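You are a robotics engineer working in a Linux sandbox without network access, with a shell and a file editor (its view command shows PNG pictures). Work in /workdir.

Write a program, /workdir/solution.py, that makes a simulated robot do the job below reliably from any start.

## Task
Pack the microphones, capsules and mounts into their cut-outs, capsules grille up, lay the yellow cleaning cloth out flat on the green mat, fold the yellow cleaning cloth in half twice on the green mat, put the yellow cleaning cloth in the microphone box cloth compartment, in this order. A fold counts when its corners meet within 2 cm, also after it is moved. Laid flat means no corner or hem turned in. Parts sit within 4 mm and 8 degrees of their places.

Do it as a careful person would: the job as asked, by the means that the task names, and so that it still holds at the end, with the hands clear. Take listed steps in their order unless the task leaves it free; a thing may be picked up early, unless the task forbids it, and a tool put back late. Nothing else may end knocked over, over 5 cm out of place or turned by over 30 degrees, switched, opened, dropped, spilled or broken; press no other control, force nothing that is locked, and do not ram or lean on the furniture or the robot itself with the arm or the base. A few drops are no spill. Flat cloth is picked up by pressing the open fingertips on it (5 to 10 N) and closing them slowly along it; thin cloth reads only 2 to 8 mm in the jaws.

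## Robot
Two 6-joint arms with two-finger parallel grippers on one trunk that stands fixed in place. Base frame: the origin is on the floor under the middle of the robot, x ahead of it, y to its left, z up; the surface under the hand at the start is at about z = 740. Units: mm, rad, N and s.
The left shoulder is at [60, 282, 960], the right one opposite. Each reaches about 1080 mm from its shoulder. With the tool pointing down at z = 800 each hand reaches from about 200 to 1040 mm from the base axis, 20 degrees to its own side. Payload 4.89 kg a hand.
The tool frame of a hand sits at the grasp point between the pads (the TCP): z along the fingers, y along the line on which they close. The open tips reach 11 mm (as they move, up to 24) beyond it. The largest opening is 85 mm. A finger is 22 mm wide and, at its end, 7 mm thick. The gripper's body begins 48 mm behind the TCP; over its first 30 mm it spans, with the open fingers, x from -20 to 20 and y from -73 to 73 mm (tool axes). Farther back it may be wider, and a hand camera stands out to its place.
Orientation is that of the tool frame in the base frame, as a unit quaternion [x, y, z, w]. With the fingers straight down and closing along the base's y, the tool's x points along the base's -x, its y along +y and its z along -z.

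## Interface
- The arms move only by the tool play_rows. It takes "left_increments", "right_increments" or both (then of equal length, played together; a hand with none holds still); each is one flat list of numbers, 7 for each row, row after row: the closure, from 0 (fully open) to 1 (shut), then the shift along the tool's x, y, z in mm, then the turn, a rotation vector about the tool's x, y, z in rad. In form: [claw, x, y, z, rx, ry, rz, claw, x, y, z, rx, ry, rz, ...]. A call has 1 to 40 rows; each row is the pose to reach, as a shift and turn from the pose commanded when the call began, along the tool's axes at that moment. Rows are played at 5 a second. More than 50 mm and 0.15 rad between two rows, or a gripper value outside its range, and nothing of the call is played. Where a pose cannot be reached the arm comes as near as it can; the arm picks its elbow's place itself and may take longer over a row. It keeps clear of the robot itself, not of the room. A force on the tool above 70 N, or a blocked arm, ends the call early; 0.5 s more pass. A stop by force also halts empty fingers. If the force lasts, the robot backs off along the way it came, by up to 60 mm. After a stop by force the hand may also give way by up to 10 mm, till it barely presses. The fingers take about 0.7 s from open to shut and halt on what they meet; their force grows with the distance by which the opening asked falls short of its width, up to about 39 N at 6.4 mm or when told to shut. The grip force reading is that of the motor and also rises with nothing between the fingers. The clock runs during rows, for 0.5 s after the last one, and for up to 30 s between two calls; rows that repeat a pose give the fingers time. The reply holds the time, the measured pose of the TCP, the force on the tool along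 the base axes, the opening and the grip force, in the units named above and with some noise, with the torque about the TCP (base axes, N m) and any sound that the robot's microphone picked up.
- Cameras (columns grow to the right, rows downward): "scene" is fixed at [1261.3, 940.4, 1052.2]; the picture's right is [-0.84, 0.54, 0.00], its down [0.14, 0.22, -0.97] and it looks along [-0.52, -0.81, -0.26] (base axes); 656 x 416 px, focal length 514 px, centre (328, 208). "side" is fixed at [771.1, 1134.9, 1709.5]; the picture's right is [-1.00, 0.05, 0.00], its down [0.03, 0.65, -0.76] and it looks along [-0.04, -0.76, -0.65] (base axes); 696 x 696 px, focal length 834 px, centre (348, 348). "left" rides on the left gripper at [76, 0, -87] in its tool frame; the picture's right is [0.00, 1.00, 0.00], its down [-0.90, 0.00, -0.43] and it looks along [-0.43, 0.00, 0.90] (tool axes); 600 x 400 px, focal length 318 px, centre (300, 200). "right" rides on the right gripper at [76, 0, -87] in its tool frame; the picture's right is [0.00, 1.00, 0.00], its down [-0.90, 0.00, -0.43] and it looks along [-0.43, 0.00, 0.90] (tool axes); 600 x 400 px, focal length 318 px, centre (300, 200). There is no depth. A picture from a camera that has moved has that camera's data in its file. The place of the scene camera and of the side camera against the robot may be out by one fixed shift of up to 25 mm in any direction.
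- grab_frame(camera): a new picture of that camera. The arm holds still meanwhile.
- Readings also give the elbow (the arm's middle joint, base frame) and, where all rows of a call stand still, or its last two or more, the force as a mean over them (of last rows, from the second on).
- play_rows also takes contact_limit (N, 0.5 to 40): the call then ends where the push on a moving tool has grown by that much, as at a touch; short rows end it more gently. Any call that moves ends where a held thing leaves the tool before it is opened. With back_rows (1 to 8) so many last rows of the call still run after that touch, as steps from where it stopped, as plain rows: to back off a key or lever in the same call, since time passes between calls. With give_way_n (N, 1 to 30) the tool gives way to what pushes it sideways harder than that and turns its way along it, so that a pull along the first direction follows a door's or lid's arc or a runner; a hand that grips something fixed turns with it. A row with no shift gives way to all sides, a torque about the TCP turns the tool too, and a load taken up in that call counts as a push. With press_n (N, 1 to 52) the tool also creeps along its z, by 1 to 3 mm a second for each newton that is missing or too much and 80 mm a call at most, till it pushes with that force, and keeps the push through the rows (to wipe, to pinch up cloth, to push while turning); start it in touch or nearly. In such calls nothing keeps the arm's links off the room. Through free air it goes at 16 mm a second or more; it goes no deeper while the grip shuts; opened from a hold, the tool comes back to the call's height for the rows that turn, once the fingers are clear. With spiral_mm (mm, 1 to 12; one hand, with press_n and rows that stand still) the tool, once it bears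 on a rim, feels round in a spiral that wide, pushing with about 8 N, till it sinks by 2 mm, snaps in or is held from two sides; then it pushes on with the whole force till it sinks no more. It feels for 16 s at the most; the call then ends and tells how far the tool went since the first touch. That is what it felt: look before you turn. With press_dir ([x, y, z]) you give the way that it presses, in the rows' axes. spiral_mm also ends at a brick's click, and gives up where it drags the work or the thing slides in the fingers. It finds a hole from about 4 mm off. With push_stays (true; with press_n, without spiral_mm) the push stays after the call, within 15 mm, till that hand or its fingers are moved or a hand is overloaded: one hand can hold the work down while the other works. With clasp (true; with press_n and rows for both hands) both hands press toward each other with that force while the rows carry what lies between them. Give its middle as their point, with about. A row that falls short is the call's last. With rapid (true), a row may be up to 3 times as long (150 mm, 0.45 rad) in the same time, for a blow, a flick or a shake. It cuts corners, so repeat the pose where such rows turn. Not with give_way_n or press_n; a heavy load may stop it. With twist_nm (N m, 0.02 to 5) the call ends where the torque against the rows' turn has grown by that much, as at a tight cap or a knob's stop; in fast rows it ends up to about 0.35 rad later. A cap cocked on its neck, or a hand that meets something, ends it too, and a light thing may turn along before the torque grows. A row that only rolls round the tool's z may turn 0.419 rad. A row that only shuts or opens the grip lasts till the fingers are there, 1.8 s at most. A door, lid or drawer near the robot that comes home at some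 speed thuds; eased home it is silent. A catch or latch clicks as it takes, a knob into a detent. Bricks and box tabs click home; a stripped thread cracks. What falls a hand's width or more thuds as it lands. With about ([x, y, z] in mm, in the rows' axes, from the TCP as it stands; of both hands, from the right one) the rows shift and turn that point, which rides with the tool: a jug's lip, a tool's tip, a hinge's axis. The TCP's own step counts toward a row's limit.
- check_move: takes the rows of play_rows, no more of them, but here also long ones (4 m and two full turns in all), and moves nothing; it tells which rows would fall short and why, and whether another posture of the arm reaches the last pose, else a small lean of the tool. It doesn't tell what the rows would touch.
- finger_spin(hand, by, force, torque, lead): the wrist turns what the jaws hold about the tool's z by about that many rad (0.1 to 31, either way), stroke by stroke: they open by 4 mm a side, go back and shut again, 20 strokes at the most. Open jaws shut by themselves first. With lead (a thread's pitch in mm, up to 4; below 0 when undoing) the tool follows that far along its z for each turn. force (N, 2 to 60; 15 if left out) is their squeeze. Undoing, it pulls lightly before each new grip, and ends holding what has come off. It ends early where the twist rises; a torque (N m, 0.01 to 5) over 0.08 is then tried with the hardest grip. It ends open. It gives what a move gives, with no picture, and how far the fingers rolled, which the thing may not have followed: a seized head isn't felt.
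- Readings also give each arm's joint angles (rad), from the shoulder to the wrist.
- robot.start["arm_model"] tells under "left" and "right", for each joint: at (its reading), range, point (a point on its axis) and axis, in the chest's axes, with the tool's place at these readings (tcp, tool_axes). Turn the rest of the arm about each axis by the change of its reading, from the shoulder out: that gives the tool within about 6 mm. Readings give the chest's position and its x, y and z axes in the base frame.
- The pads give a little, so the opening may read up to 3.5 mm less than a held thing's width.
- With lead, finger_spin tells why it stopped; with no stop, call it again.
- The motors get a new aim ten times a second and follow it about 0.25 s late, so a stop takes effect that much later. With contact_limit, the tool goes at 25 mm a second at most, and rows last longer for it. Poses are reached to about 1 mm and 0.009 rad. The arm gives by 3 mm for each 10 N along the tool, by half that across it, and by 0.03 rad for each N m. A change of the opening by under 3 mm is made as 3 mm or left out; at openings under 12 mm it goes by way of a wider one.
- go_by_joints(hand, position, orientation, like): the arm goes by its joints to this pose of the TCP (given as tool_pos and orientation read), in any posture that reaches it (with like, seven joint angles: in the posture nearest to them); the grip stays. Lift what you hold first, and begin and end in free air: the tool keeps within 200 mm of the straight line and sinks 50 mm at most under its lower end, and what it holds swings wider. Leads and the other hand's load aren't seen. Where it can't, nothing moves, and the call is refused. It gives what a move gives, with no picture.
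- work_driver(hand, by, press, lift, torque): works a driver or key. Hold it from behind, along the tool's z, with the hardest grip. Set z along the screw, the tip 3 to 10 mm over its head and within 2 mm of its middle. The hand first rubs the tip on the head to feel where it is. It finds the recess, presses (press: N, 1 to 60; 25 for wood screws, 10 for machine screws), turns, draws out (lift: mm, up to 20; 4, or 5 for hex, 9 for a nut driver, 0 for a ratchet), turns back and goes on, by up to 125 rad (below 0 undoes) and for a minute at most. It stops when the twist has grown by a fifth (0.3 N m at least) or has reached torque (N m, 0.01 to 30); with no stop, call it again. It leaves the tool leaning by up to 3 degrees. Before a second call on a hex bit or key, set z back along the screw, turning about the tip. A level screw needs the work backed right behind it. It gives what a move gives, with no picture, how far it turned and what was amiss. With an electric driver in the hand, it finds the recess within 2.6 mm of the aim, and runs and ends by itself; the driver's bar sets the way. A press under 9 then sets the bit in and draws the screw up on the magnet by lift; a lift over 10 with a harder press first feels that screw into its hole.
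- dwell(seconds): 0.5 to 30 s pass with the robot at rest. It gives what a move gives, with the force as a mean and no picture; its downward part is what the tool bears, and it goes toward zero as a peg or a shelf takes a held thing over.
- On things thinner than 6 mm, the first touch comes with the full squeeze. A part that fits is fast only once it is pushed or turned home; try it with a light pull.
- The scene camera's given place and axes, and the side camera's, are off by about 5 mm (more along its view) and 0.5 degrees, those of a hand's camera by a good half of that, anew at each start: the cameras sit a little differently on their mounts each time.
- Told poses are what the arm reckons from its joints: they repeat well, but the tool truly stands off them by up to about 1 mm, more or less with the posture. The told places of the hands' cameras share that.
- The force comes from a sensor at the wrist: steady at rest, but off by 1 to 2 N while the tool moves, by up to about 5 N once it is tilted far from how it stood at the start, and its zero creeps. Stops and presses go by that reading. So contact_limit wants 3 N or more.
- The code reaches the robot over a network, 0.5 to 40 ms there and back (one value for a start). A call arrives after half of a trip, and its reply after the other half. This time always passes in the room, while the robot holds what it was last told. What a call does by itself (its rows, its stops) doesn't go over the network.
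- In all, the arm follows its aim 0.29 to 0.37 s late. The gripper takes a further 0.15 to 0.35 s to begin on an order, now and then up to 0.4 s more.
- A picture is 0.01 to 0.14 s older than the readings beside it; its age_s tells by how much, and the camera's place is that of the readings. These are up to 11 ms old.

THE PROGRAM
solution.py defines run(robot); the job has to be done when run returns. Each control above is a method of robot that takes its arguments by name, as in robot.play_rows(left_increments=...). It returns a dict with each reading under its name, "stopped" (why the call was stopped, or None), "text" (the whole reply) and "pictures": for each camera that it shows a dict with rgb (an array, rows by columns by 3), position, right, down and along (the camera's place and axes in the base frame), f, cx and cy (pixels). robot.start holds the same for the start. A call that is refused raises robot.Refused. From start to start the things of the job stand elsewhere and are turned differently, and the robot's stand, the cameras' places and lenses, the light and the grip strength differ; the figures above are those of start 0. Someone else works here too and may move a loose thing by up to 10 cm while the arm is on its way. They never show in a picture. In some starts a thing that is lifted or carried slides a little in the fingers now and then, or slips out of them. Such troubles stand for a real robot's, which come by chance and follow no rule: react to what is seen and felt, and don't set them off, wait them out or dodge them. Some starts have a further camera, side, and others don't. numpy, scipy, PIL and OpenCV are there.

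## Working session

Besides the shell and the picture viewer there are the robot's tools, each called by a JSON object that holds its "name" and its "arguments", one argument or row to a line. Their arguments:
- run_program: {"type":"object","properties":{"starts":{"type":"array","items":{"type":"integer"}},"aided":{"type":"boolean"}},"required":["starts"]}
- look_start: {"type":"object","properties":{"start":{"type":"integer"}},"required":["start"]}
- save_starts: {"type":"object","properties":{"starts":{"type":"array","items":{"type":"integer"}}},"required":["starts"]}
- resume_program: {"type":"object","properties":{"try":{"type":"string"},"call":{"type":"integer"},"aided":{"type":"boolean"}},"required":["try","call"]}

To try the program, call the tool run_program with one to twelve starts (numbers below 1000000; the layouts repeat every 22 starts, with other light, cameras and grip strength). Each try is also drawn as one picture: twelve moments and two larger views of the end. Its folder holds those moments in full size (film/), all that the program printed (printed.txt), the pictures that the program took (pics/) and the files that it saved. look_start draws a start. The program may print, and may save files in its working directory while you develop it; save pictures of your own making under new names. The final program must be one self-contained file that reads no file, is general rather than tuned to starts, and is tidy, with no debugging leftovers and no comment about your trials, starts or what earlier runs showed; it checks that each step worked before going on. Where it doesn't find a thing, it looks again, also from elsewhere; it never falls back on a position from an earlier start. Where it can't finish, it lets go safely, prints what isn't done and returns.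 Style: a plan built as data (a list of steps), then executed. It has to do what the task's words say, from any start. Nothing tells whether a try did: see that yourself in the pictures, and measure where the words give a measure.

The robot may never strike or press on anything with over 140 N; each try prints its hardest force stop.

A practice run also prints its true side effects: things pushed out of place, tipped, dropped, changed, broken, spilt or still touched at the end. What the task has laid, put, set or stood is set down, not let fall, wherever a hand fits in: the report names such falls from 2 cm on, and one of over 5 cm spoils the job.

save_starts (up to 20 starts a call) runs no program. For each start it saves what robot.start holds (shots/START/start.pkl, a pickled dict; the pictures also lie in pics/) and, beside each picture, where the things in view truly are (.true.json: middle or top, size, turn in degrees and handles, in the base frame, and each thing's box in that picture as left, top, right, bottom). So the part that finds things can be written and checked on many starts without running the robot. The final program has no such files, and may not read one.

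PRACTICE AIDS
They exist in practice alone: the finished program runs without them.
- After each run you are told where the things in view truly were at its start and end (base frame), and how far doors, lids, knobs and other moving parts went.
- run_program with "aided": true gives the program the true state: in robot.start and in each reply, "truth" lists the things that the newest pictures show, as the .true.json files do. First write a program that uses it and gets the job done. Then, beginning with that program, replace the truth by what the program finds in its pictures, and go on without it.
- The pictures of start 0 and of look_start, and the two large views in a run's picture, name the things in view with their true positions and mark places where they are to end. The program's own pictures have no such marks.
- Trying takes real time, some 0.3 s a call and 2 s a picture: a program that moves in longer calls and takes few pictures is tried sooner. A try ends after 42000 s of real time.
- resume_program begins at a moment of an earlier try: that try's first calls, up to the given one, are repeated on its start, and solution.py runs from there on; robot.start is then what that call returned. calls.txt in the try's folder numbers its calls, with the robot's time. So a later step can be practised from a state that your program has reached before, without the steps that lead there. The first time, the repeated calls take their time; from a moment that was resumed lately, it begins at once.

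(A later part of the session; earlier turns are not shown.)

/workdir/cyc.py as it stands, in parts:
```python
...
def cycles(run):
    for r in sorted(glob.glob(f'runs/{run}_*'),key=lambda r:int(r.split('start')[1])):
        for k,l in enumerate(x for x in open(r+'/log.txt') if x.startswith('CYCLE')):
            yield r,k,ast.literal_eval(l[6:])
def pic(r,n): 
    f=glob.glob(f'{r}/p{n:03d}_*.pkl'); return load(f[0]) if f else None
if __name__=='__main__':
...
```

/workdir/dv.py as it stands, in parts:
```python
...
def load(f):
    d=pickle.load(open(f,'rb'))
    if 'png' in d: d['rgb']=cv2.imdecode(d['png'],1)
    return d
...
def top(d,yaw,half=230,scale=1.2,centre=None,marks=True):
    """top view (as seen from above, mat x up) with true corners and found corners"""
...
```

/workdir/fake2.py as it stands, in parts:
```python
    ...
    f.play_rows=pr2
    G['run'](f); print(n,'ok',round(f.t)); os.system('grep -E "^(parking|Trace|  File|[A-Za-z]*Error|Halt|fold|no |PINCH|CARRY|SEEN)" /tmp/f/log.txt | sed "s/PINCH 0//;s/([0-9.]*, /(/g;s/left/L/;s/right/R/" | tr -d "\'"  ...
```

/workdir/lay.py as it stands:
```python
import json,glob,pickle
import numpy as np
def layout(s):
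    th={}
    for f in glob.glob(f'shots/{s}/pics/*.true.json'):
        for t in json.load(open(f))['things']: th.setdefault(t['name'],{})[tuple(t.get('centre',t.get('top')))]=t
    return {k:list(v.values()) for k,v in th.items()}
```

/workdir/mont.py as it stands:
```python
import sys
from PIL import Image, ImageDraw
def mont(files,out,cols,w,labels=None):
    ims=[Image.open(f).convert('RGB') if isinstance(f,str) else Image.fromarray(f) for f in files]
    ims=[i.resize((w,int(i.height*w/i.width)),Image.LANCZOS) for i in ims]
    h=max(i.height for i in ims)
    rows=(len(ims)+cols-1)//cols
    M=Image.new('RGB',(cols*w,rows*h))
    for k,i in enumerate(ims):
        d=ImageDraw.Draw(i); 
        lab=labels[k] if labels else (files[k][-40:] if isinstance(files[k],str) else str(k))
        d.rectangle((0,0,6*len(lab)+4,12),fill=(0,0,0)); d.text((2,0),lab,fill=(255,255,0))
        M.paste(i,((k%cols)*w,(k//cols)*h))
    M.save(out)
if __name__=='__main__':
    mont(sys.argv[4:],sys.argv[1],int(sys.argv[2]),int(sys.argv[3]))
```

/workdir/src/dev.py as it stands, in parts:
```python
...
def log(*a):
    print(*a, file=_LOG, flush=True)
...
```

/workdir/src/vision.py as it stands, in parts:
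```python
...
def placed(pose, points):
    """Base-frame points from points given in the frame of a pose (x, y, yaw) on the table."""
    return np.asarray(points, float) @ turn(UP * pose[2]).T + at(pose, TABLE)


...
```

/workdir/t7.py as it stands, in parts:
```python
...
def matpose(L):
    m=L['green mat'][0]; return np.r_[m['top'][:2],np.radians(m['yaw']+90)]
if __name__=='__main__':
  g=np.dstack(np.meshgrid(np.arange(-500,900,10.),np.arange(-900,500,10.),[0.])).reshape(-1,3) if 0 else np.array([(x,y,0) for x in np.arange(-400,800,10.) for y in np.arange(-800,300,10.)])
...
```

{"name": "run_program", "arguments": {
  "starts": [0,2,7,9,10,14,15,17,20,3,5,12],
  "aided": true
}}

```text
start 0: the program ran to its end; ended at 283 s after 114 calls; force stops 0; side effects: none; picture: runs/013_start0/film.png
truly, at the start (base frame, mm): microphone box middle [550.0, 83.0, 754.0], turned -49.0 degrees; pencil microphone middle [579.0, 141.0, 758.0], turned 45.0 degrees; microphone capsule middle [644.0, 61.0, 762.0], turned 131.0 degrees; swivel mount middle [520.0, 130.0, 764.0], turned 37.0 degrees; pencil microphone middle [625.0, 171.0, 758.0], turned 38.0 degrees; microphone capsule middle [688.0, 99.0, 762.0], turned 131.0 degrees; swivel mount middle [575.0, 65.0, 764.0], turned 44.0 degrees; yellow cleaning cloth middle [1033.0, 566.0, 756.0], its own corners [[1016.0, 436.0, 741.0], [1052.0, 541.0, 742.0], [1080.0, 676.0, 742.0], [947.0, 553.0, 742.0]], 31% lying open; green mat top [845.0, 279.0, 740.0], turned -135.0 degrees; microphone box cloth compartment top [598.0, 124.0, 748.0], turned -49.0 degrees; blue jack lead middle [543.0, -260.0, 743.0]; red jack lead middle [592.0, -210.0, 743.0]; blue jack plug middle [637.0, -329.0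, 747.0], turned -135.0 degrees; blue jack plug middle [612.0, -354.0, 747.0], turned -135.0 degrees; red jack plug middle [661.0, -305.0, 747.0], turned -135.0 degrees; red jack plug middle [687.0, -279.0, 747.0], turned -135.0 degrees
truly, at the end (base frame, mm): microphone box middle [507.0, 20.0, 754.0], turned -49.0 degrees; pencil microphone middle [539.0, 84.0, 759.0], turned -135.0 degrees; microphone capsule middle [601.0, 1.0, 762.0], turned 132.0 degrees; swivel mount middle [476.0, 64.0, 764.0], turned 36.0 degrees; pencil microphone middle [585.0, 114.0, 759.0], turned -142.0 degrees; microphone capsule middle [643.0, 41.0, 762.0], turned 132.0 degrees; swivel mount middle [530.0, 4.0, 764.0], turned 44.0 degrees; yellow cleaning cloth middle [1086.0, 181.0, 755.0], its own corners [[1077.0, 206.0, 752.0], [1043.0, 182.0, 766.0], [995.0, 219.0, 752.0], [1128.0, 145.0, 745.0]], 23% lying open; green mat top [845.0, 279.0, 740.0], turned -135.0 degrees; microphone box cloth compartment top [554.0, 62.0, 748.0], turned -49.0 degrees; blue jack lead middle [543.0, -260.0, 743.0]; blue jack plug middle [612.0, -354.0, 747.0], turned -135.0 degrees; blue jack plug middle [637.0, -329.0, 747.0], turned -135.0 degrees; red jack lead middle [592.0, -210.0, 743.0]; red jack plug middle [661.0, -305.0, 747.0], turned -135.0 degrees; red jack plug middle [687.0, -279.0, 747.0], turned -135.0 degrees
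EXC Halt('the left hand fell short')

start 2: the program ran to its end; ended at 421 s after 150 calls; force stops 1, the hardest at 70 N; side effects: none; picture: runs/013_start2/film.png
truly, at the start (base frame, mm): microphone box middle [745.0, 128.0, 754.0], turned -112.0 degrees; pencil microphone middle [810.0, 128.0, 758.0], turned -18.0 degrees; microphone capsule middle [769.0, 34.0, 762.0], turned 68.0 degrees; swivel mount middle [773.0, 176.0, 764.0], turned -26.0 degrees; pencil microphone middle [858.0, 101.0, 758.0], turned -25.0 degrees; microphone capsule middle [823.0, 12.0, 762.0], turned 68.0 degrees; swivel mount middle [741.0, 97.0, 764.0], turned -19.0 degrees; yellow cleaning cloth middle [1011.0, 600.0, 756.0], its own corners [[995.0, 486.0, 741.0], [1006.0, 575.0, 741.0], [1025.0, 709.0, 745.0], [958.0, 554.0, 741.0]], 27% lying open; green mat top [845.0, 350.0, 740.0], turned -135.0 degrees; microphone box cloth compartment top [803.0, 104.0, 748.0], turned -112.0 degrees; blue jack plug middle [637.0, -258.0, 747.0], turned -135.0 degrees; blue jack plug middle [612.0, -284.0, 747.0], turned -135.0 degrees; red jack plug middle [661.0, -234.0, 747.0], turned -135.0 degrees; red jack plug middle [687.0, -209.0, 747.0], turned -135.0 degrees; blue jack lead middle [543.0, -189.0, 743.0]; red jack lead middle [592.0, -140.0, 743.0]
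truly, at the end (base frame, mm): microphone box middle [673.0, 16.0, 754.0], turned -132.0 degrees; pencil microphone middle [741.0, 23.0, 759.0], turned -29.0 degrees; microphone capsule middle [670.0, -84.0, 762.0], turned 51.0 degrees; swivel mount middle [711.0, 49.0, 764.0], turned -46.0 degrees; pencil microphone middle [788.0, -10.0, 759.0], turned -36.0 degrees; microphone capsule middle [723.0, -115.0, 762.0], turned 53.0 degrees; swivel mount middle [670.0, -5.0, 764.0], turned -32.0 degrees; yellow cleaning cloth middle [879.0, 79.0, 754.0], its own corners [[863.0, 86.0, 741.0], [836.0, 51.0, 740.0], [856.0, 119.0, 763.0], [917.0, 62.0, 758.0]], 15% lying open; green mat top [845.0, 350.0, 740.0], turned -135.0 degrees; microphone box cloth compartment top [720.0, -26.0, 748.0], turned -132.0 degrees; blue jack plug middle [612.0, -284.0, 747.0], turned -135.0 degrees; blue jack lead middle [543.0, -189.0, 743.0]; blue jack plug middle [637.0, -258.0, 747.0], turned -135.0 degrees; red jack plug middle [661.0, -234.0, 747.0], turned -135.0 degrees; red jack lead middle [592.0, -140.0, 743.0]

start 7: the program ran to its end; ended at 344 s after 129 calls; force stops 0; side effects: none; picture: runs/013_start7/film.png
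truly, at the start (base frame, mm): microphone box middle [682.0, 124.0, 754.0], turned 166.0 degrees; pencil microphone middle [692.0, 59.0, 758.0], turned -100.0 degrees; microphone capsule middle [593.0, 86.0, 762.0], turned -14.0 degrees; swivel mount middle [734.0, 103.0, 764.0], turned -108.0 degrees; pencil microphone middle [672.0, 8.0, 758.0], turned -107.0 degrees; microphone capsule middle [579.0, 30.0, 762.0], turned -14.0 degrees; swivel mount middle [651.0, 123.0, 764.0], turned -101.0 degrees; yellow cleaning cloth middle [990.0, 506.0, 758.0], its own corners [[968.0, 396.0, 741.0], [997.0, 490.0, 741.0], [990.0, 632.0, 741.0], [924.0, 453.0, 743.0]], 28% lying open; green mat top [845.0, 279.0, 740.0], turned -135.0 degrees; microphone box cloth compartment top [667.0, 62.0, 748.0], turned 166.0 degrees; blue jack plug middle [637.0, -329.0, 747.0], turned -135.0 degrees; red jack plug middle [661.0, -305.0, 747.0], turned -135.0 degrees; blue jack plug middle [612.0, -354.0, 747.0], turned -135.0 degrees; red jack plug middle [687.0, -279.0, 747.0], turned -135.0 degrees; blue jack lead middle [543.0, -260.0, 743.0]; red jack lead middle [592.0, -211.0, 743.0]
truly, at the end (base frame, mm): microphone box middle [586.0, 29.0, 754.0], turned -134.0 degrees; pencil microphone middle [628.0, 4.0, 759.0], turned -43.0 degrees; microphone capsule middle [578.0, -74.0, 762.0], turned 52.0 degrees; swivel mount middle [633.0, 60.0, 764.0], turned -49.0 degrees; pencil microphone middle [664.0, -44.0, 759.0], turned -48.0 degrees; microphone capsule middle [616.0, -114.0, 762.0], turned 51.0 degrees; swivel mount middle [574.0, 2.0, 764.0], turned -34.0 degrees; yellow cleaning cloth middle [772.0, 304.0, 742.0], its own corners [[790.0, 504.0, 754.0], [599.0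, 319.0, 769.0], [752.0, 98.0, 741.0], [967.0, 288.0, 741.0]], 93% lying open; green mat top [845.0, 279.0, 740.0], turned -135.0 degrees; microphone box cloth compartment top [632.0, -15.0, 748.0], turned -134.0 degrees; blue jack lead middle [543.0, -260.0, 743.0]; blue jack plug middle [612.0, -354.0, 747.0], turned -135.0 degrees; blue jack plug middle [637.0, -329.0, 747.0], turned -135.0 degrees; red jack lead middle [592.0, -211.0, 743.0]; red jack plug middle [661.0, -305.0, 747.0], turned -135.0 degrees; red jack plug middle [687.0, -279.0, 747.0], turned -135.0 degrees

start 9: the program ran to its end; ended at 379 s after 148 calls; force stops 0; side effects: none; picture: runs/013_start9/film.png
truly, at the start (base frame, mm): microphone box middle [711.0, 95.0, 754.0], turned -84.0 degrees; pencil microphone middle [768.0, 126.0, 758.0], turned 10.0 degrees; microphone capsule middle [778.0, 24.0, 762.0], turned 96.0 degrees; swivel mount middle [713.0, 150.0, 764.0], turned 2.0 degrees; pencil microphone middle [824.0, 125.0, 758.0], turned 3.0 degrees; microphone capsule middle [835.0, 30.0, 762.0], turned 96.0 degrees; swivel mount middle [723.0, 66.0, 764.0], turned 9.0 degrees; yellow cleaning cloth middle [1052.0, 570.0, 757.0], its own corners [[1026.0, 456.0, 741.0], [1041.0, 556.0, 741.0], [1075.0, 698.0, 743.0], [984.0, 510.0, 741.0]], 28% lying open; green mat top [845.0, 350.0, 740.0], turned -135.0 degrees; microphone box cloth compartment top [774.0, 102.0, 748.0], turned -84.0 degrees; blue jack plug middle [612.0, -284.0, 747.0], turned -135.0 degrees; blue jack plug middle [637.0, -258.0, 747.0], turned -135.0 degrees; blue jack lead middle [543.0, -189.0, 743.0]; red jack plug middle [661.0, -234.0, 747.0], turned -135.0 degrees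; red jack lead middle [592.0, -140.0, 743.0]; red jack plug middle [687.0, -209.0, 747.0], turned -135.0 degrees
truly, at the end (base frame, mm): microphone box middle [618.0, 63.0, 754.0], turned -133.0 degrees; pencil microphone middle [728.0, 25.0, 759.0], turned -35.0 degrees; microphone capsule middle [612.0, -36.0, 762.0], turned 49.0 degrees; swivel mount middle [660.0, 95.0, 764.0], turned -50.0 degrees; pencil microphone middle [753.0, -9.0, 759.0], turned 138.0 degrees; microphone capsule middle [661.0, -71.0, 762.0], turned 54.0 degrees; swivel mount middle [610.0, 39.0, 764.0], turned -37.0 degrees; yellow cleaning cloth middle [776.0, 371.0, 742.0], its own corners [[979.0, 401.0, 741.0], [782.0, 509.0, 752.0], [570.0, 350.0, 752.0], [793.0, 208.0, 741.0]], 93% lying open; green mat top [845.0, 350.0, 740.0], turned -135.0 degrees; microphone box cloth compartment top [664.0, 20.0, 748.0], turned -133.0 degrees; blue jack plug middle [612.0, -284.0, 747.0], turned -135.0 degrees; blue jack lead middle [543.0, -189.0, 743.0]; blue jack plug middle [637.0, -258.0, 747.0], turned -135.0 degrees; red jack plug middle [661.0, -234.0, 747.0], turned -135.0 degrees; red jack lead middle [592.0, -140.0, 743.0]

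start 10: the program ran to its end; ended at 97 s after 53 calls; force stops 0; side effects: none; picture: runs/013_start10/film.png
truly, at the start (base frame, mm): microphone box middle [796.0, 66.0, 754.0], turned 7.0 degrees; pencil microphone middle [763.0, 122.0, 758.0], turned 101.0 degrees; microphone capsule middle [866.0, 133.0, 762.0], turned -173.0 degrees; swivel mount middle [740.0, 67.0, 764.0], turned 93.0 degrees; pencil microphone middle [763.0, 177.0, 758.0], turned 94.0 degrees; microphone capsule middle [858.0, 190.0, 762.0], turned -173.0 degrees; swivel mount middle [824.0, 77.0, 764.0], turned 100.0 degrees; yellow cleaning cloth middle [1066.0, 599.0, 758.0], its own corners [[1055.0, 483.0, 741.0], [1073.0, 584.0, 741.0], [1068.0, 744.0, 741.0], [998.0, 539.0, 741.0]], 28% lying open; green mat top [880.0, 314.0, 740.0], turned -135.0 degrees; microphone box cloth compartment top [788.0, 128.0, 748.0], turned 7.0 degrees; red jack plug middle [696.0, -270.0, 747.0], turned -135.0 degrees; red jack plug middle [722.0, -244.0, 747.0], turned -135.0 degrees; blue jack plug middle [672.0, -294.0, 747.0], turned -135.0 degrees; blue jack plug middle [647.0, -319.0, 747.0], turned -135.0 degrees; red jack lead middle [628.0, -175.0, 743.0]; blue jack lead middle [578.0, -225.0, 743.0]
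truly, at the end (base frame, mm): microphone box middle [755.0, -61.0, 754.0], turned 46.0 degrees; pencil microphone middle [673.0, 22.0, 759.0], turned 133.0 degrees; microphone capsule middle [767.0, 37.0, 762.0], turned -132.0 degrees; swivel mount middle [711.0, -86.0, 764.0], turned 130.0 degrees; pencil microphone middle [665.0, 51.0, 758.0], turned -51.0 degrees; microphone capsule middle [728.0, 80.0, 762.0], turned -135.0 degrees; swivel mount middle [768.0, -38.0, 764.0], turned 141.0 degrees; yellow cleaning cloth middle [1070.0, 582.0, 753.0], its own corners [[1077.0, 450.0, 741.0], [1078.0, 561.0, 741.0], [1084.0, 741.0, 741.0], [991.0, 511.0, 741.0]], 34% lying open; green mat top [880.0, 314.0, 740.0], turned -135.0 degrees; microphone box cloth compartment top [709.0, -17.0, 748.0], turned 46.0 degrees; blue jack lead middle [578.0, -225.0, 743.0]; blue jack plug middle [647.0, -319.0, 747.0], turned -135.0 degrees; blue jack plug middle [672.0, -294.0, 747.0], turned -135.0 degrees; red jack lead middle [628.0, -175.0, 743.0]; red jack plug middle [696.0, -270.0, 747.0], turned -135.0 degrees
EXC Halt('the left hand fell short')

start 14: the program ran to its end; ended at 400 s after 157 calls; force stops 0; side effects: none; picture: runs/013_start14/film.png
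truly, at the start (base frame, mm): microphone box middle [689.0, 93.0, 754.0], turned 164.0 degrees; pencil microphone middle [697.0, 29.0, 758.0], turned -102.0 degrees; microphone capsule middle [599.0, 58.0, 762.0], turned -16.0 degrees; swivel mount middle [740.0, 71.0, 764.0], turned -110.0 degrees; pencil microphone middle [676.0, -22.0, 758.0], turned -109.0 degrees; microphone capsule middle [583.0, 2.0, 762.0], turned -16.0 degrees; swivel mount middle [658.0, 94.0, 764.0], turned -103.0 degrees; yellow cleaning cloth middle [1041.0, 549.0, 761.0], its own corners [[1015.0, 438.0, 741.0], [1036.0, 535.0, 741.0], [1056.0, 679.0, 742.0], [1008.0, 466.0, 779.0]], 20% lying open; green mat top [845.0, 279.0, 740.0], turned -135.0 degrees; microphone box cloth compartment top [672.0, 33.0, 748.0], turned 164.0 degrees; blue jack lead middle [543.0, -260.0, 743.0]; red jack lead middle [592.0, -211.0, 743.0]; blue jack plug middle [637.0, -329.0, 747.0], turned -135.0 degrees; red jack plug middle [661.0, -305.0, 747.0], turned -135.0 degrees; blue jack plug middle [612.0, -354.0, 747.0], turned -135.0 degrees; red jack plug middle [687.0, -279.0, 747.0], turned -135.0 degrees
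truly, at the end (base frame, mm): microphone box middle [607.0, 11.0, 754.0], turned -135.0 degrees; pencil microphone middle [653.0, -14.0, 759.0], turned -44.0 degrees; microphone capsule middle [597.0, -88.0, 762.0], turned 49.0 degrees; swivel mount middle [654.0, 43.0, 764.0], turned -49.0 degrees; pencil microphone middle [689.0, -58.0, 759.0], turned -49.0 degrees; microphone capsule middle [634.0, -129.0, 762.0], turned 49.0 degrees; swivel mount middle [592.0, -14.0, 764.0], turned -41.0 degrees; yellow cleaning cloth middle [764.0, 215.0, 752.0], its own corners [[752.0, 131.0, 741.0], [728.0, 245.0, 753.0], [818.0, 325.0, 741.0], [739.0, 160.0, 741.0]], 25% lying open; green mat top [845.0, 279.0, 740.0], turned -135.0 degrees; microphone box cloth compartment top [652.0, -33.0, 748.0], turned -135.0 degrees; blue jack lead middle [543.0, -260.0, 743.0]; blue jack plug middle [612.0, -354.0, 747.0], turned -135.0 degrees; blue jack plug middle [637.0, -329.0, 747.0], turned -135.0 degrees; red jack lead middle [592.0, -211.0, 743.0]; red jack plug middle [661.0, -305.0, 747.0], turned -135.0 degrees; red jack plug middle [687.0, -279.0, 747.0], turned -135.0 degrees

start 15: the program ran to its end; ended at 165 s after 78 calls; force stops 0; side effects: none; picture: runs/013_start15/film.png
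truly, at the start (base frame, mm): microphone box middle [493.0, -83.0, 754.0], turned 63.0 degrees; pencil microphone middle [428.0, -78.0, 758.0], turned 157.0 degrees; microphone capsule middle [478.0, 13.0, 762.0], turned -117.0 degrees; swivel mount middle [461.0, -128.0, 764.0], turned 149.0 degrees; pencil microphone middle [383.0, -46.0, 758.0], turned 150.0 degrees; microphone capsule middle [426.0, 40.0, 762.0], turned -117.0 degrees; swivel mount middle [500.0, -53.0, 764.0], turned 156.0 degrees; yellow cleaning cloth middle [385.0, 493.0, 759.0], its own corners [[451.0, 400.0, 741.0], [401.0, 479.0, 740.0], [359.0, 604.0, 744.0], [359.0, 414.0, 743.0]], 26% lying open; green mat top [400.0, 195.0, 740.0], turned -90.0 degrees; microphone box cloth compartment top [437.0, -54.0, 748.0], turned 63.0 degrees; red jack lead middle [568.0, -330.0, 743.0]; red jack plug middle [683.0, -312.0, 747.0], turned -90.0 degrees; red jack plug middle [683.0, -348.0, 747.0], turned -90.0 degrees; blue jack lead middle [568.0, -400.0, 743.0]; blue jack plug middle [683.0, -382.0, 747.0], turned -90.0 degrees; blue jack plug middle [683.0, -418.0, 747.0], turned -90.0 degrees
truly, at the end (base frame, mm): microphone box middle [388.0, -171.0, 754.0], turned 93.0 degrees; pencil microphone middle [333.0, -181.0, 759.0], turned -178.0 degrees; microphone capsule middle [335.0, -85.0, 762.0], turned -93.0 degrees; swivel mount middle [381.0, -221.0, 764.0], turned 178.0 degrees; pencil microphone middle [278.0, -173.0, 759.0], turned 176.0 degrees; microphone capsule middle [277.0, -82.0, 762.0], turned -95.0 degrees; swivel mount middle [384.0, -136.0, 764.0], turned 180.0 degrees; yellow cleaning cloth middle [384.0, 493.0, 759.0], its own corners [[451.0, 400.0, 741.0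], [401.0, 479.0, 740.0], [359.0, 604.0, 745.0], [359.0, 413.0, 743.0]], 26% lying open; green mat top [400.0, 195.0, 740.0], turned -90.0 degrees; microphone box cloth compartment top [325.0, -174.0, 748.0], turned 93.0 degrees; blue jack lead middle [568.0, -400.0, 743.0]; red jack lead middle [568.0, -330.0, 743.0]; blue jack plug middle [683.0, -382.0, 747.0], turned -90.0 degrees; red jack plug middle [683.0, -348.0, 747.0], turned -90.0 degrees; blue jack plug middle [683.0, -418.0, 747.0], turned -90.0 degrees; red jack plug middle [683.0, -312.0, 747.0], turned -90.0 degrees

start 17: the program ran to its end; ended at 358 s after 141 calls; force stops 0; side effects: none; picture: runs/013_start17/film.png
truly, at the start (base frame, mm): microphone box middle [646.0, 187.0, 754.0], turned -50.0 degrees; pencil microphone middle [675.0, 245.0, 758.0], turned 44.0 degrees; microphone capsule middle [740.0, 165.0, 762.0], turned 130.0 degrees; swivel mount middle [616.0, 234.0, 764.0], turned 36.0 degrees; pencil microphone middle [722.0, 275.0, 758.0], turned 37.0 degrees; microphone capsule middle [785.0, 203.0, 762.0], turned 130.0 degrees; swivel mount middle [671.0, 169.0, 764.0], turned 43.0 degrees; yellow cleaning cloth middle [1027.0, 601.0, 758.0], its own corners [[1016.0, 486.0, 741.0], [1027.0, 575.0, 741.0], [1042.0, 712.0, 745.0], [973.0, 564.0, 741.0]], 27% lying open; green mat top [845.0, 279.0, 740.0], turned -135.0 degrees; microphone box cloth compartment top [694.0, 228.0, 748.0], turned -50.0 degrees; red jack plug middle [687.0, -279.0, 747.0], turned -135.0 degrees; red jack lead middle [592.0, -211.0, 743.0]; red jack plug middle [661.0, -305.0, 747.0], turned -135.0 degrees; blue jack plug middle [637.0, -329.0, 747.0], turned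 -135.0 degrees; blue jack lead middle [543.0, -260.0, 743.0]; blue jack plug middle [612.0, -354.0, 747.0], turned -135.0 degrees
truly, at the end (base frame, mm): microphone box middle [506.0, 8.0, 754.0], turned -50.0 degrees; pencil microphone middle [538.0, 73.0, 759.0], turned -134.0 degrees; microphone capsule middle [596.0, -12.0, 762.0], turned 133.0 degrees; swivel mount middle [474.0, 46.0, 764.0], turned 36.0 degrees; pencil microphone middle [585.0, 104.0, 759.0], turned -141.0 degrees; microphone capsule middle [641.0, 32.0, 762.0], turned 133.0 degrees; swivel mount middle [524.0, -9.0, 764.0], turned 44.0 degrees; yellow cleaning cloth middle [749.0, 278.0, 742.0], its own corners [[745.0, 74.0, 741.0], [584.0, 248.0, 742.0], [787.0, 447.0, 748.0], [925.0, 281.0, 741.0]], 91% lying open; green mat top [845.0, 279.0, 740.0], turned -135.0 degrees; microphone box cloth compartment top [554.0, 49.0, 748.0], turned -50.0 degrees; blue jack lead middle [543.0, -260.0, 743.0]; blue jack plug middle [612.0, -354.0, 747.0], turned -135.0 degrees; blue jack plug middle [637.0, -329.0, 747.0], turned -135.0 degrees; red jack lead middle [592.0, -211.0, 743.0]; red jack plug middle [661.0, -305.0, 747.0], turned -135.0 degrees; red jack plug middle [687.0, -279.0, 747.0], turned -135.0 degrees

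start 20: the program ran to its end; ended at 447 s after 153 calls; force stops 0; side effects: none; picture: runs/013_start20/film.png
truly, at the start (base frame, mm): microphone box middle [693.0, -89.0, 754.0], turned 36.0 degrees; pencil microphone middle [637.0, -56.0, 758.0], turned 130.0 degrees; microphone capsule middle [721.0, 4.0, 762.0], turned -144.0 degrees; swivel mount middle [644.0, -116.0, 764.0], turned 122.0 degrees; pencil microphone middle [610.0, -7.0, 758.0], turned 123.0 degrees; microphone capsule middle [687.0, 50.0, 762.0], turned -144.0 degrees; swivel mount middle [712.0, -65.0, 764.0], turned 129.0 degrees; yellow cleaning cloth middle [1010.0, 423.0, 759.0], its own corners [[996.0, 308.0, 741.0], [1008.0, 403.0, 741.0], [1040.0, 543.0, 742.0], [948.0, 371.0, 741.0]], 25% lying open; green mat top [845.0, 208.0, 740.0], turned -135.0 degrees; microphone box cloth compartment top [655.0, -39.0, 748.0], turned 36.0 degrees; blue jack lead middle [543.0, -331.0, 743.0]; red jack lead middle [592.0, -281.0, 743.0]; blue jack plug middle [612.0, -425.0, 747.0], turned -135.0 degrees; blue jack plug middle [637.0, -400.0, 747.0], turned -135.0 degrees; red jack plug middle [661.0, -376.0, 747.0], turned -135.0 degrees; red jack plug middle [686.0, -350.0, 747.0], turned -135.0 degrees
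truly, at the end (base frame, mm): microphone box middle [672.0, -130.0, 754.0], turned 46.0 degrees; pencil microphone middle [613.0, -92.0, 759.0], turned -43.0 degrees; microphone capsule middle [686.0, -32.0, 762.0], turned -134.0 degrees; swivel mount middle [628.0, -159.0, 764.0], turned 131.0 degrees; pencil microphone middle [578.0, -44.0, 759.0], turned -50.0 degrees; microphone capsule middle [646.0, 10.0, 762.0], turned -135.0 degrees; swivel mount middle [688.0, -103.0, 764.0], turned 138.0 degrees; yellow cleaning cloth middle [851.0, -31.0, 751.0], its own corners [[928.0, -28.0, 741.0], [877.0, -39.0, 751.0], [900.0, -36.0, 749.0], [785.0, -33.0, 760.0]], 23% lying open; green mat top [845.0, 208.0, 740.0], turned -135.0 degrees; microphone box cloth compartment top [627.0, -86.0, 748.0], turned 46.0 degrees; blue jack lead middle [543.0, -331.0, 743.0]; blue jack plug middle [612.0, -425.0, 747.0], turned -135.0 degrees; red jack lead middle [592.0, -281.0, 743.0]; blue jack plug middle [637.0, -400.0, 747.0], turned -135.0 degrees; red jack plug middle [661.0, -376.0, 747.0], turned -135.0 degrees; red jack plug middle [686.0, -350.0, 747.0], turned -135.0 degrees

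start 3: the program ran to its end; ended at 349 s after 136 calls; force stops 0; side effects: none; picture: runs/013_start3/film.png
truly, at the start (base frame, mm): microphone box middle [755.0, 47.0, 754.0], turned -127.0 degrees; pencil microphone middle [818.0, 31.0, 758.0], turned -33.0 degrees; microphone capsule middle [754.0, -51.0, 762.0], turned 53.0 degrees; swivel mount middle [794.0, 86.0, 764.0], turned -41.0 degrees; pencil microphone middle [857.0, -8.0, 758.0], turned -40.0 degrees; microphone capsule middle [801.0, -85.0, 762.0], turned 53.0 degrees; swivel mount middle [743.0, 18.0, 764.0], turned -34.0 degrees; yellow cleaning cloth middle [1059.0, 530.0, 758.0], its own corners [[1027.0, 411.0, 742.0], [1051.0, 503.0, 741.0], [1094.0, 639.0, 742.0], [991.0, 487.0, 741.0]], 28% lying open; green mat top [845.0, 350.0, 740.0], turned -135.0 degrees; microphone box cloth compartment top [805.0, 9.0, 748.0], turned -127.0 degrees; blue jack plug middle [612.0, -284.0, 747.0], turned -135.0 degrees; blue jack plug middle [637.0, -258.0, 747.0], turned -135.0 degrees; red jack plug middle [661.0, -234.0, 747.0], turned -135.0 degrees; red jack plug middle [687.0, -209.0, 747.0], turned -135.0 degrees; blue jack lead middle [543.0, -189.0, 743.0]; red jack lead middle [592.0, -140.0, 743.0]
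truly, at the end (base frame, mm): microphone box middle [671.0, 7.0, 754.0], turned -126.0 degrees; pencil microphone middle [742.0, 2.0, 759.0], turned -27.0 degrees; microphone capsule middle [675.0, -90.0, 762.0], turned 56.0 degrees; swivel mount middle [705.0, 44.0, 764.0], turned -41.0 degrees; pencil microphone middle [784.0, -31.0, 759.0], turned -34.0 degrees; microphone capsule middle [726.0, -120.0, 762.0], turned 58.0 degrees; swivel mount middle [663.0, -19.0, 764.0], turned -32.0 degrees; yellow cleaning cloth middle [716.0, 344.0, 748.0], its own corners [[707.0, 409.0, 746.0], [879.0, 368.0, 745.0], [747.0, 187.0, 746.0], [626.0, 306.0, 742.0]], 55% lying open; green mat top [845.0, 350.0, 740.0], turned -135.0 degrees; microphone box cloth compartment top [722.0, -30.0, 748.0], turned -126.0 degrees; blue jack plug middle [612.0, -284.0, 747.0], turned -135.0 degrees; blue jack lead middle [543.0, -189.0, 743.0]; blue jack plug middle [637.0, -258.0, 747.0], turned -135.0 degrees; red jack plug middle [661.0, -234.0, 747.0], turned -135.0 degrees; red jack lead middle [592.0, -140.0, 743.0]

start 5: the program ran to its end; ended at 435 s after 161 calls; force stops 0; side effects: none; picture: runs/013_start5/film.png
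truly, at the start (base frame, mm): microphone box middle [740.0, 8.0, 754.0], turned 158.0 degrees; pencil microphone middle [741.0, -57.0, 758.0], turned -108.0 degrees; microphone capsule middle [646.0, -17.0, 762.0], turned -22.0 degrees; swivel mount middle [788.0, -20.0, 764.0], turned -116.0 degrees; pencil microphone middle [714.0, -106.0, 758.0], turned -115.0 degrees; microphone capsule middle [624.0, -70.0, 762.0], turned -22.0 degrees; swivel mount middle [710.0, 12.0, 764.0], turned -109.0 degrees; yellow cleaning cloth middle [1037.0, 557.0, 760.0], its own corners [[1020.0, 449.0, 741.0], [1027.0, 542.0, 741.0], [1038.0, 685.0, 742.0], [1020.0, 474.0, 766.0]], 24% lying open; green mat top [845.0, 279.0, 740.0], turned -135.0 degrees; microphone box cloth compartment top [717.0, -51.0, 748.0], turned 158.0 degrees; blue jack plug middle [612.0, -354.0, 747.0], turned -135.0 degrees; blue jack lead middle [543.0, -260.0, 743.0]; blue jack plug middle [637.0, -329.0, 747.0], turned -135.0 degrees; red jack plug middle [661.0, -305.0, 747.0], turned -135.0 degrees; red jack lead middle [592.0, -211.0, 743.0]; red jack plug middle [687.0, -279.0, 747.0], turned -135.0 degrees
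truly, at the end (base frame, mm): microphone box middle [520.0, 34.0, 754.0], turned 138.0 degrees; pencil microphone middle [548.0, -21.0, 759.0], turned -114.0 degrees; microphone capsule middle [416.0, 43.0, 762.0], turned -41.0 degrees; swivel mount middle [563.0, -1.0, 764.0], turned -125.0 degrees; pencil microphone middle [502.0, -71.0, 759.0], turned -125.0 degrees; microphone capsule middle [384.0, -9.0, 762.0], turned -39.0 degrees; swivel mount middle [499.0, 42.0, 764.0], turned -127.0 degrees; yellow cleaning cloth middle [767.0, 295.0, 750.0], its own corners [[884.0, 205.0, 741.0], [831.0, 411.0, 745.0], [852.0, 368.0, 755.0], [701.0, 136.0, 743.0]], 49% lying open; green mat top [845.0, 279.0, 740.0], turned -135.0 degrees; microphone box cloth compartment top [478.0, -13.0, 748.0], turned 138.0 degrees; blue jack lead middle [540.0, -263.0, 743.0]; blue jack plug middle [612.0, -354.0, 747.0], turned -134.0 degrees; blue jack plug middle [637.0, -329.0, 747.0], turned -133.0 degrees; red jack lead middle [577.0, -227.0, 743.0]; red jack plug middle [662.0, -305.0, 747.0], turned -126.0 degrees; red jack plug middle [684.0, -275.0, 747.0], turned -122.0 degrees

start 12: the program ran to its end; ended at 392 s after 146 calls; force stops 0; side effects: none; picture: runs/013_start12/film.png
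truly, at the start (base frame, mm): microphone box middle [675.0, 139.0, 754.0], turned -80.0 degrees; pencil microphone middle [730.0, 174.0, 758.0], turned 14.0 degrees; microphone capsule middle [746.0, 72.0, 762.0], turned 100.0 degrees; swivel mount middle [674.0, 195.0, 764.0], turned 6.0 degrees; pencil microphone middle [786.0, 177.0, 758.0], turned 7.0 degrees; microphone capsule middle [803.0, 82.0, 762.0], turned 100.0 degrees; swivel mount middle [688.0, 111.0, 764.0], turned 13.0 degrees; yellow cleaning cloth middle [999.0, 614.0, 759.0], its own corners [[982.0, 501.0, 741.0], [989.0, 597.0, 741.0], [1018.0, 730.0, 741.0], [958.0, 565.0, 755.0]], 23% lying open; green mat top [845.0, 350.0, 740.0], turned -135.0 degrees; microphone box cloth compartment top [737.0, 150.0, 748.0], turned -80.0 degrees; blue jack lead middle [543.0, -189.0, 743.0]; red jack lead middle [592.0, -140.0, 743.0]; blue jack plug middle [612.0, -284.0, 747.0], turned -135.0 degrees; blue jack plug middle [637.0, -258.0, 747.0], turned -135.0 degrees; red jack plug middle [661.0, -234.0, 747.0], turned -135.0 degrees; red jack plug middle [687.0, -209.0, 747.0], turned -135.0 degrees
truly, at the end (base frame, mm): microphone box middle [517.0, 65.0, 754.0], turned -60.0 degrees; pencil microphone middle [572.0, 111.0, 759.0], turned -149.0 degrees; microphone capsule middle [603.0, 28.0, 762.0], turned 122.0 degrees; swivel mount middle [499.0, 109.0, 764.0], turned 24.0 degrees; pencil microphone middle [625.0, 125.0, 759.0], turned -156.0 degrees; microphone capsule middle [656.0, 53.0, 762.0], turned 120.0 degrees; swivel mount middle [534.0, 42.0, 764.0], turned 33.0 degrees; yellow cleaning cloth middle [804.0, 345.0, 742.0], its own corners [[608.0, 315.0, 747.0], [806.0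, 457.0, 744.0], [998.0, 369.0, 741.0], [832.0, 168.0, 741.0]], 91% lying open; green mat top [845.0, 350.0, 740.0], turned -135.0 degrees; microphone box cloth compartment top [571.0, 96.0, 748.0], turned -60.0 degrees; blue jack plug middle [612.0, -284.0, 747.0], turned -135.0 degrees; blue jack lead middle [543.0, -189.0, 743.0]; blue jack plug middle [637.0, -258.0, 747.0], turned -135.0 degrees; red jack plug middle [661.0, -234.0, 747.0], turned -135.0 degrees; red jack lead middle [592.0, -140.0, 743.0]
```

```bash
cd /workdir
cat > st.py <<'E'
from dv import *
from t7 import matpose; from lay import layout
import ast
def runs(run): return sorted(glob.glob(f'runs/{run}_*'),key=lambda r:int(r.split('start')[1]))
def num(r): return int(r.split('start')[1])
def pic(r,n):
    f=glob.glob(f'{r}/p{n:03d}_*.pkl'); return load(f[0]) if f else None
def stages(r):
    ev=[]
    for l in open(r+'/log.txt'):
        if l.startswith('STAGE'):
            d=ast.literal_eval(l[6:]); d['ev']=ev; ev=[]; yield d
        elif l[0].isupper() and not l.startswith(('VAR','Trace')): ev.append(l.strip())
def short(e):
    return e.replace("'left'",'L').replace("'right'",'R').replace(' ','').replace('True','T').replace('False','F').replace('.0,',',').replace('.0]',']')
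if __name__=='__main__':
    ims=[];labs=[]
    for r in runs(sys.argv[1]):
        s=num(r)
        if len(sys.argv)>2 and str(s) not in sys.argv[2:]: continue
        m=matpose(layout(s%22)); n=0
        for k,d in enumerate(stages(r)):
            p=pic(r,d['pic']); ims.append(top(p,m[2],300,2.,placed(m,[-10,30 if k else 150,0]))); labs.append(f"{s}/{k} {d['open']}"); n+=1
        while len(ims)%9: ims.append(np.zeros((9,9,3),np.uint8)); labs.append('')
    mont(ims,'v/a.jpg',9,220,labs)
E
python3 st.py 013 0 2 7 9 14; for s in 0 2 7 9 14; do python3 - <<E
from st import *
r='runs/013_start$s'
for k,d in enumerate(stages(r)):
    if k: print($s,k,' '.join(short(e) for e in d['ev'] if not e.startswith('LAID None'))[:230],d['open'])
E
done
```

```text
0 1 FETCH[-121.6264.91.]0.48F PINCH01{L:(1.5,0,2)} 0.97
0 2 SPREADT[([166,-19],1.0),([-33,-233],1.0)] PINCH01{L:(0,-15,2),R:(2,0,-9)} PINCH11{L:(0.8,-15,2)} WIDTH258T[0,2]207.0 0.18
0 3 SPREADT[([179,-95],0.64),([310,-168],0.33)] PINCH01{L:(1.5,0,0),R:(0,0,21)} PINCH11{R:(0,0,21)} PINCH21{R:(1.5,0,21)} WIDTH152T[2,1.5]207.0 0.4
0 4 SPREADF[([-181,18],0.0),([-139,-212],0.65)] PINCH01{L:(0,0,0),R:(1.5,0,0)} PINCH11{L:(2.5,0,0)} WIDTH239T[2.5,1.5]207.0 0.67
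2 1 FETCH[-39.3210.51.]0.43F PINCH01{L:(1.6,-15,16)} 0.56
2 2 SPREADT[([-25,150],0.93),([12,-159],0.0)] PINCH01{L:(0,0,0),R:(2,0,7)} PINCH11{L:(1.6,0,0)} 0.18
2 3 FETCH[207.1-99.51.]0.18F PINCH01{L:(2,0,0)} 0.17
2 4 SPREADT[([-63,-141],0.01),([72,-131],0.74)] PINCH01{L:(3.6,15,0),R:(0,-30,14)} PINCH11{R:(1.6,-30,14)} 0.23
2 5 SPREADF[([141,-3],0.68),([16,-92],0.45)] PINCH01{L:(0,0,0),R:(2,-30,30)} PINCH11{L:(2.3,0,0)} WIDTH149T[0,2]0.0 0.21
2 6 SPREADF[([-48,-213],0.3),([105,-124],0.52)] PINCH01{L:(0,-15,0),R:(1.6,0,16)} PINCH11{L:(2.3,-15,0)} WIDTH182T[2.3,1.2]207.0 0.34
2 7 SPREADT[([-78,103],0.35),([-53,-170],0.0)] PINCH01{L:(0,0,0),R:(1.6,30,18)} PINCH11{L:(0,0,0)} PINCH21{L:(3.6,0,0)} WIDTH266T[4,1.6]207.0 0.55
2 8 SPREADT[([39,24],0.94),([-172,-149],0.17)] PINCH01{L:(1.2,0,0),R:(1.6,-15,25)} 0.15
7 1 FETCH[-65.9174.11.]0.19F PINCH01{L:(1.5,0,0)} 0.65
7 2 SPREADF[([-220,-3],0.99),([-26,-218],0.01)] PINCH01{L:(0,45,0),R:(0,-45,0)} PINCH11{L:(1.5,45,0),R:(2,-45,0)} WIDTH233T[1.5,2]207.0 0.95
7 3 SPREADT[([80,66],0.98),([56,-221],1.0)] PINCH01{L:(1.5,-45,0),R:(0.9,45,0)} WIDTH294F[1.5,0.9]207.0 0.44
7 4 SPREADF[([-98,59],0.7),([-41,-225],0.74)] PINCH01{L:(2,45,0),R:(2.4,-45,0)} WIDTH260T[2,2]207.0 0.97
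7 5 SPREADT[([74,93],1.0),([75,-192],1.0)] PINCH01{L:(1.5,-45,0),R:(0.9,45,0)} WIDTH248T[1.5,0.4]207.0 0.86
7 6 SPREADT[([85,96],1.0),([89,-197],0.99)] PINCH01{L:(2,-45,0),R:(2,45,0)} WIDTH273T[2,2]207.0 LAIDstoppedinrow24(lefthand):theheldthingleftthetool;thecommandedposeisnowthemeasuredone[0.4,2] 0.97
7 7 SPREADT[([116,71],1.0),([100,-221],1.0)] PINCH01{L:(2,-45,0),R:(2,45,0)} WIDTH246T[2,1.5]207.0 0.88
7 8 SPREADT[([80,90],0.98),([80,-205],1.0)] PINCH01{L:(1.5,-45,0),R:(1.5,45,0)} WIDTH255T[1.5,1.5]207.0 0.93
9 1 FETCH[52.202.1.]0.51F PINCH01{L:(0.5,0,18)} 0.51
9 2 SPREADT[([60,102],0.71),([-16,-203],0.1)] PINCH01{L:(0,-45,0),R:(1.6,0,0)} PINCH11{L:(2.1,-45,0)} WIDTH294F[2.1,1.6]207.0 0.29
9 3 FETCH[-8.259.1.]0.73T PINCH01{L:(0,0,0)} PINCH11{L:(2.1,0,0)} 0.18
9 4 SPREADF[([17,-74],0.43),([-92,-107],0.59)] PINCH01{L:(0,-30,-9),R:(1.6,45,25)} PINCH11{L:(0.7,-30,-9)} WIDTH276T[0,1.6]207.0 0.2
9 5 SPREADT[([205,-53],0.17),([258,-214],0.25)] PINCH01{L:(1.6,-30,0),R:(2.1,45,18)} WIDTH256T[1.6,2.1]207.0 0.46
9 6 SPREADT[([-95,103],0.82),([-10,-152],0.02)] PINCH01{L:(0,-45,0),R:(5.3,45,14)} PINCH11{L:(2.1,-45,0)} WIDTH223T[2.1,2.1]207.0 0.93
9 7 SPREADT[([72,88],0.98),([73,-200],1.0)] PINCH01{L:(0,-45,0),R:(0.7,45,5)} PINCH11{L:(2.1,-45,0)} WIDTH250T[2.1,0.7]207.0 0.93
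9 8 SPREADT[([61,117],0.88),([105,-166],0.88)] PINCH01{L:(2.1,-45,0),R:(2.1,45,11)} WIDTH239T[2.1,2.1]207.0 0.93
14 1 FETCH[3.233.11.]0.24F PINCH01{L:(0,0,14)} PINCH11{L:(1.6,0,14)} 0.6
14 2 SPREADF[([-109,160],0.56),([-122,-38],0.48)] PINCH01{L:(1.9,0,0),R:(1.6,0,28)} WIDTH187T[1.9,1.6]207.0 0.45
14 3 SPREADT[([-217,15],0.58),([-146,-239],0.0)] PINCH01{L:(1.6,15,0),R:(0,45,0)} PINCH11{R:(0,45,0)} PINCH21{R:(0,45,0)} 0.46
14 4 SPREADF[([-197,-238],0.26),([15,-113],0.39)] PINCH01{L:(0,0,0),R:(0,0,7)} PINCH11{L:(1.9,0,0),R:(0,0,7)} PINCH21{R:(0,0,7)} 0.45
14 5 SPREADT[([-205,11],0.21),([10,-100],0.3)] PINCH01{L:(1.6,0,0),R:(1.6,0,9)} WIDTH294F[1.9,0]207.0 0.66
14 6 SPREADF[([60,142],0.44),([-191,-18],0.66)] PINCH01{L:(1.6,0,5),R:(0.9,0,34)} WIDTH258T[1.6,0]207.0 0.56
14 7 SPREADT[([-87,131],0.18),([115,-19],0.47)] PINCH01{L:(0,15,0),R:(0,-15,32)} PINCH11{L:(2.5,15,0),R:(2.8,-15,32)} WIDTH201T[2.5,2.8]147.0 0.38
14 8 SPREADF[([-111,89],0.58),([-202,-118],0.13)] PINCH01{L:(0,0,0),R:(1.9,0,9)} PINCH11{L:(1.2,0,0)} 0.25
```

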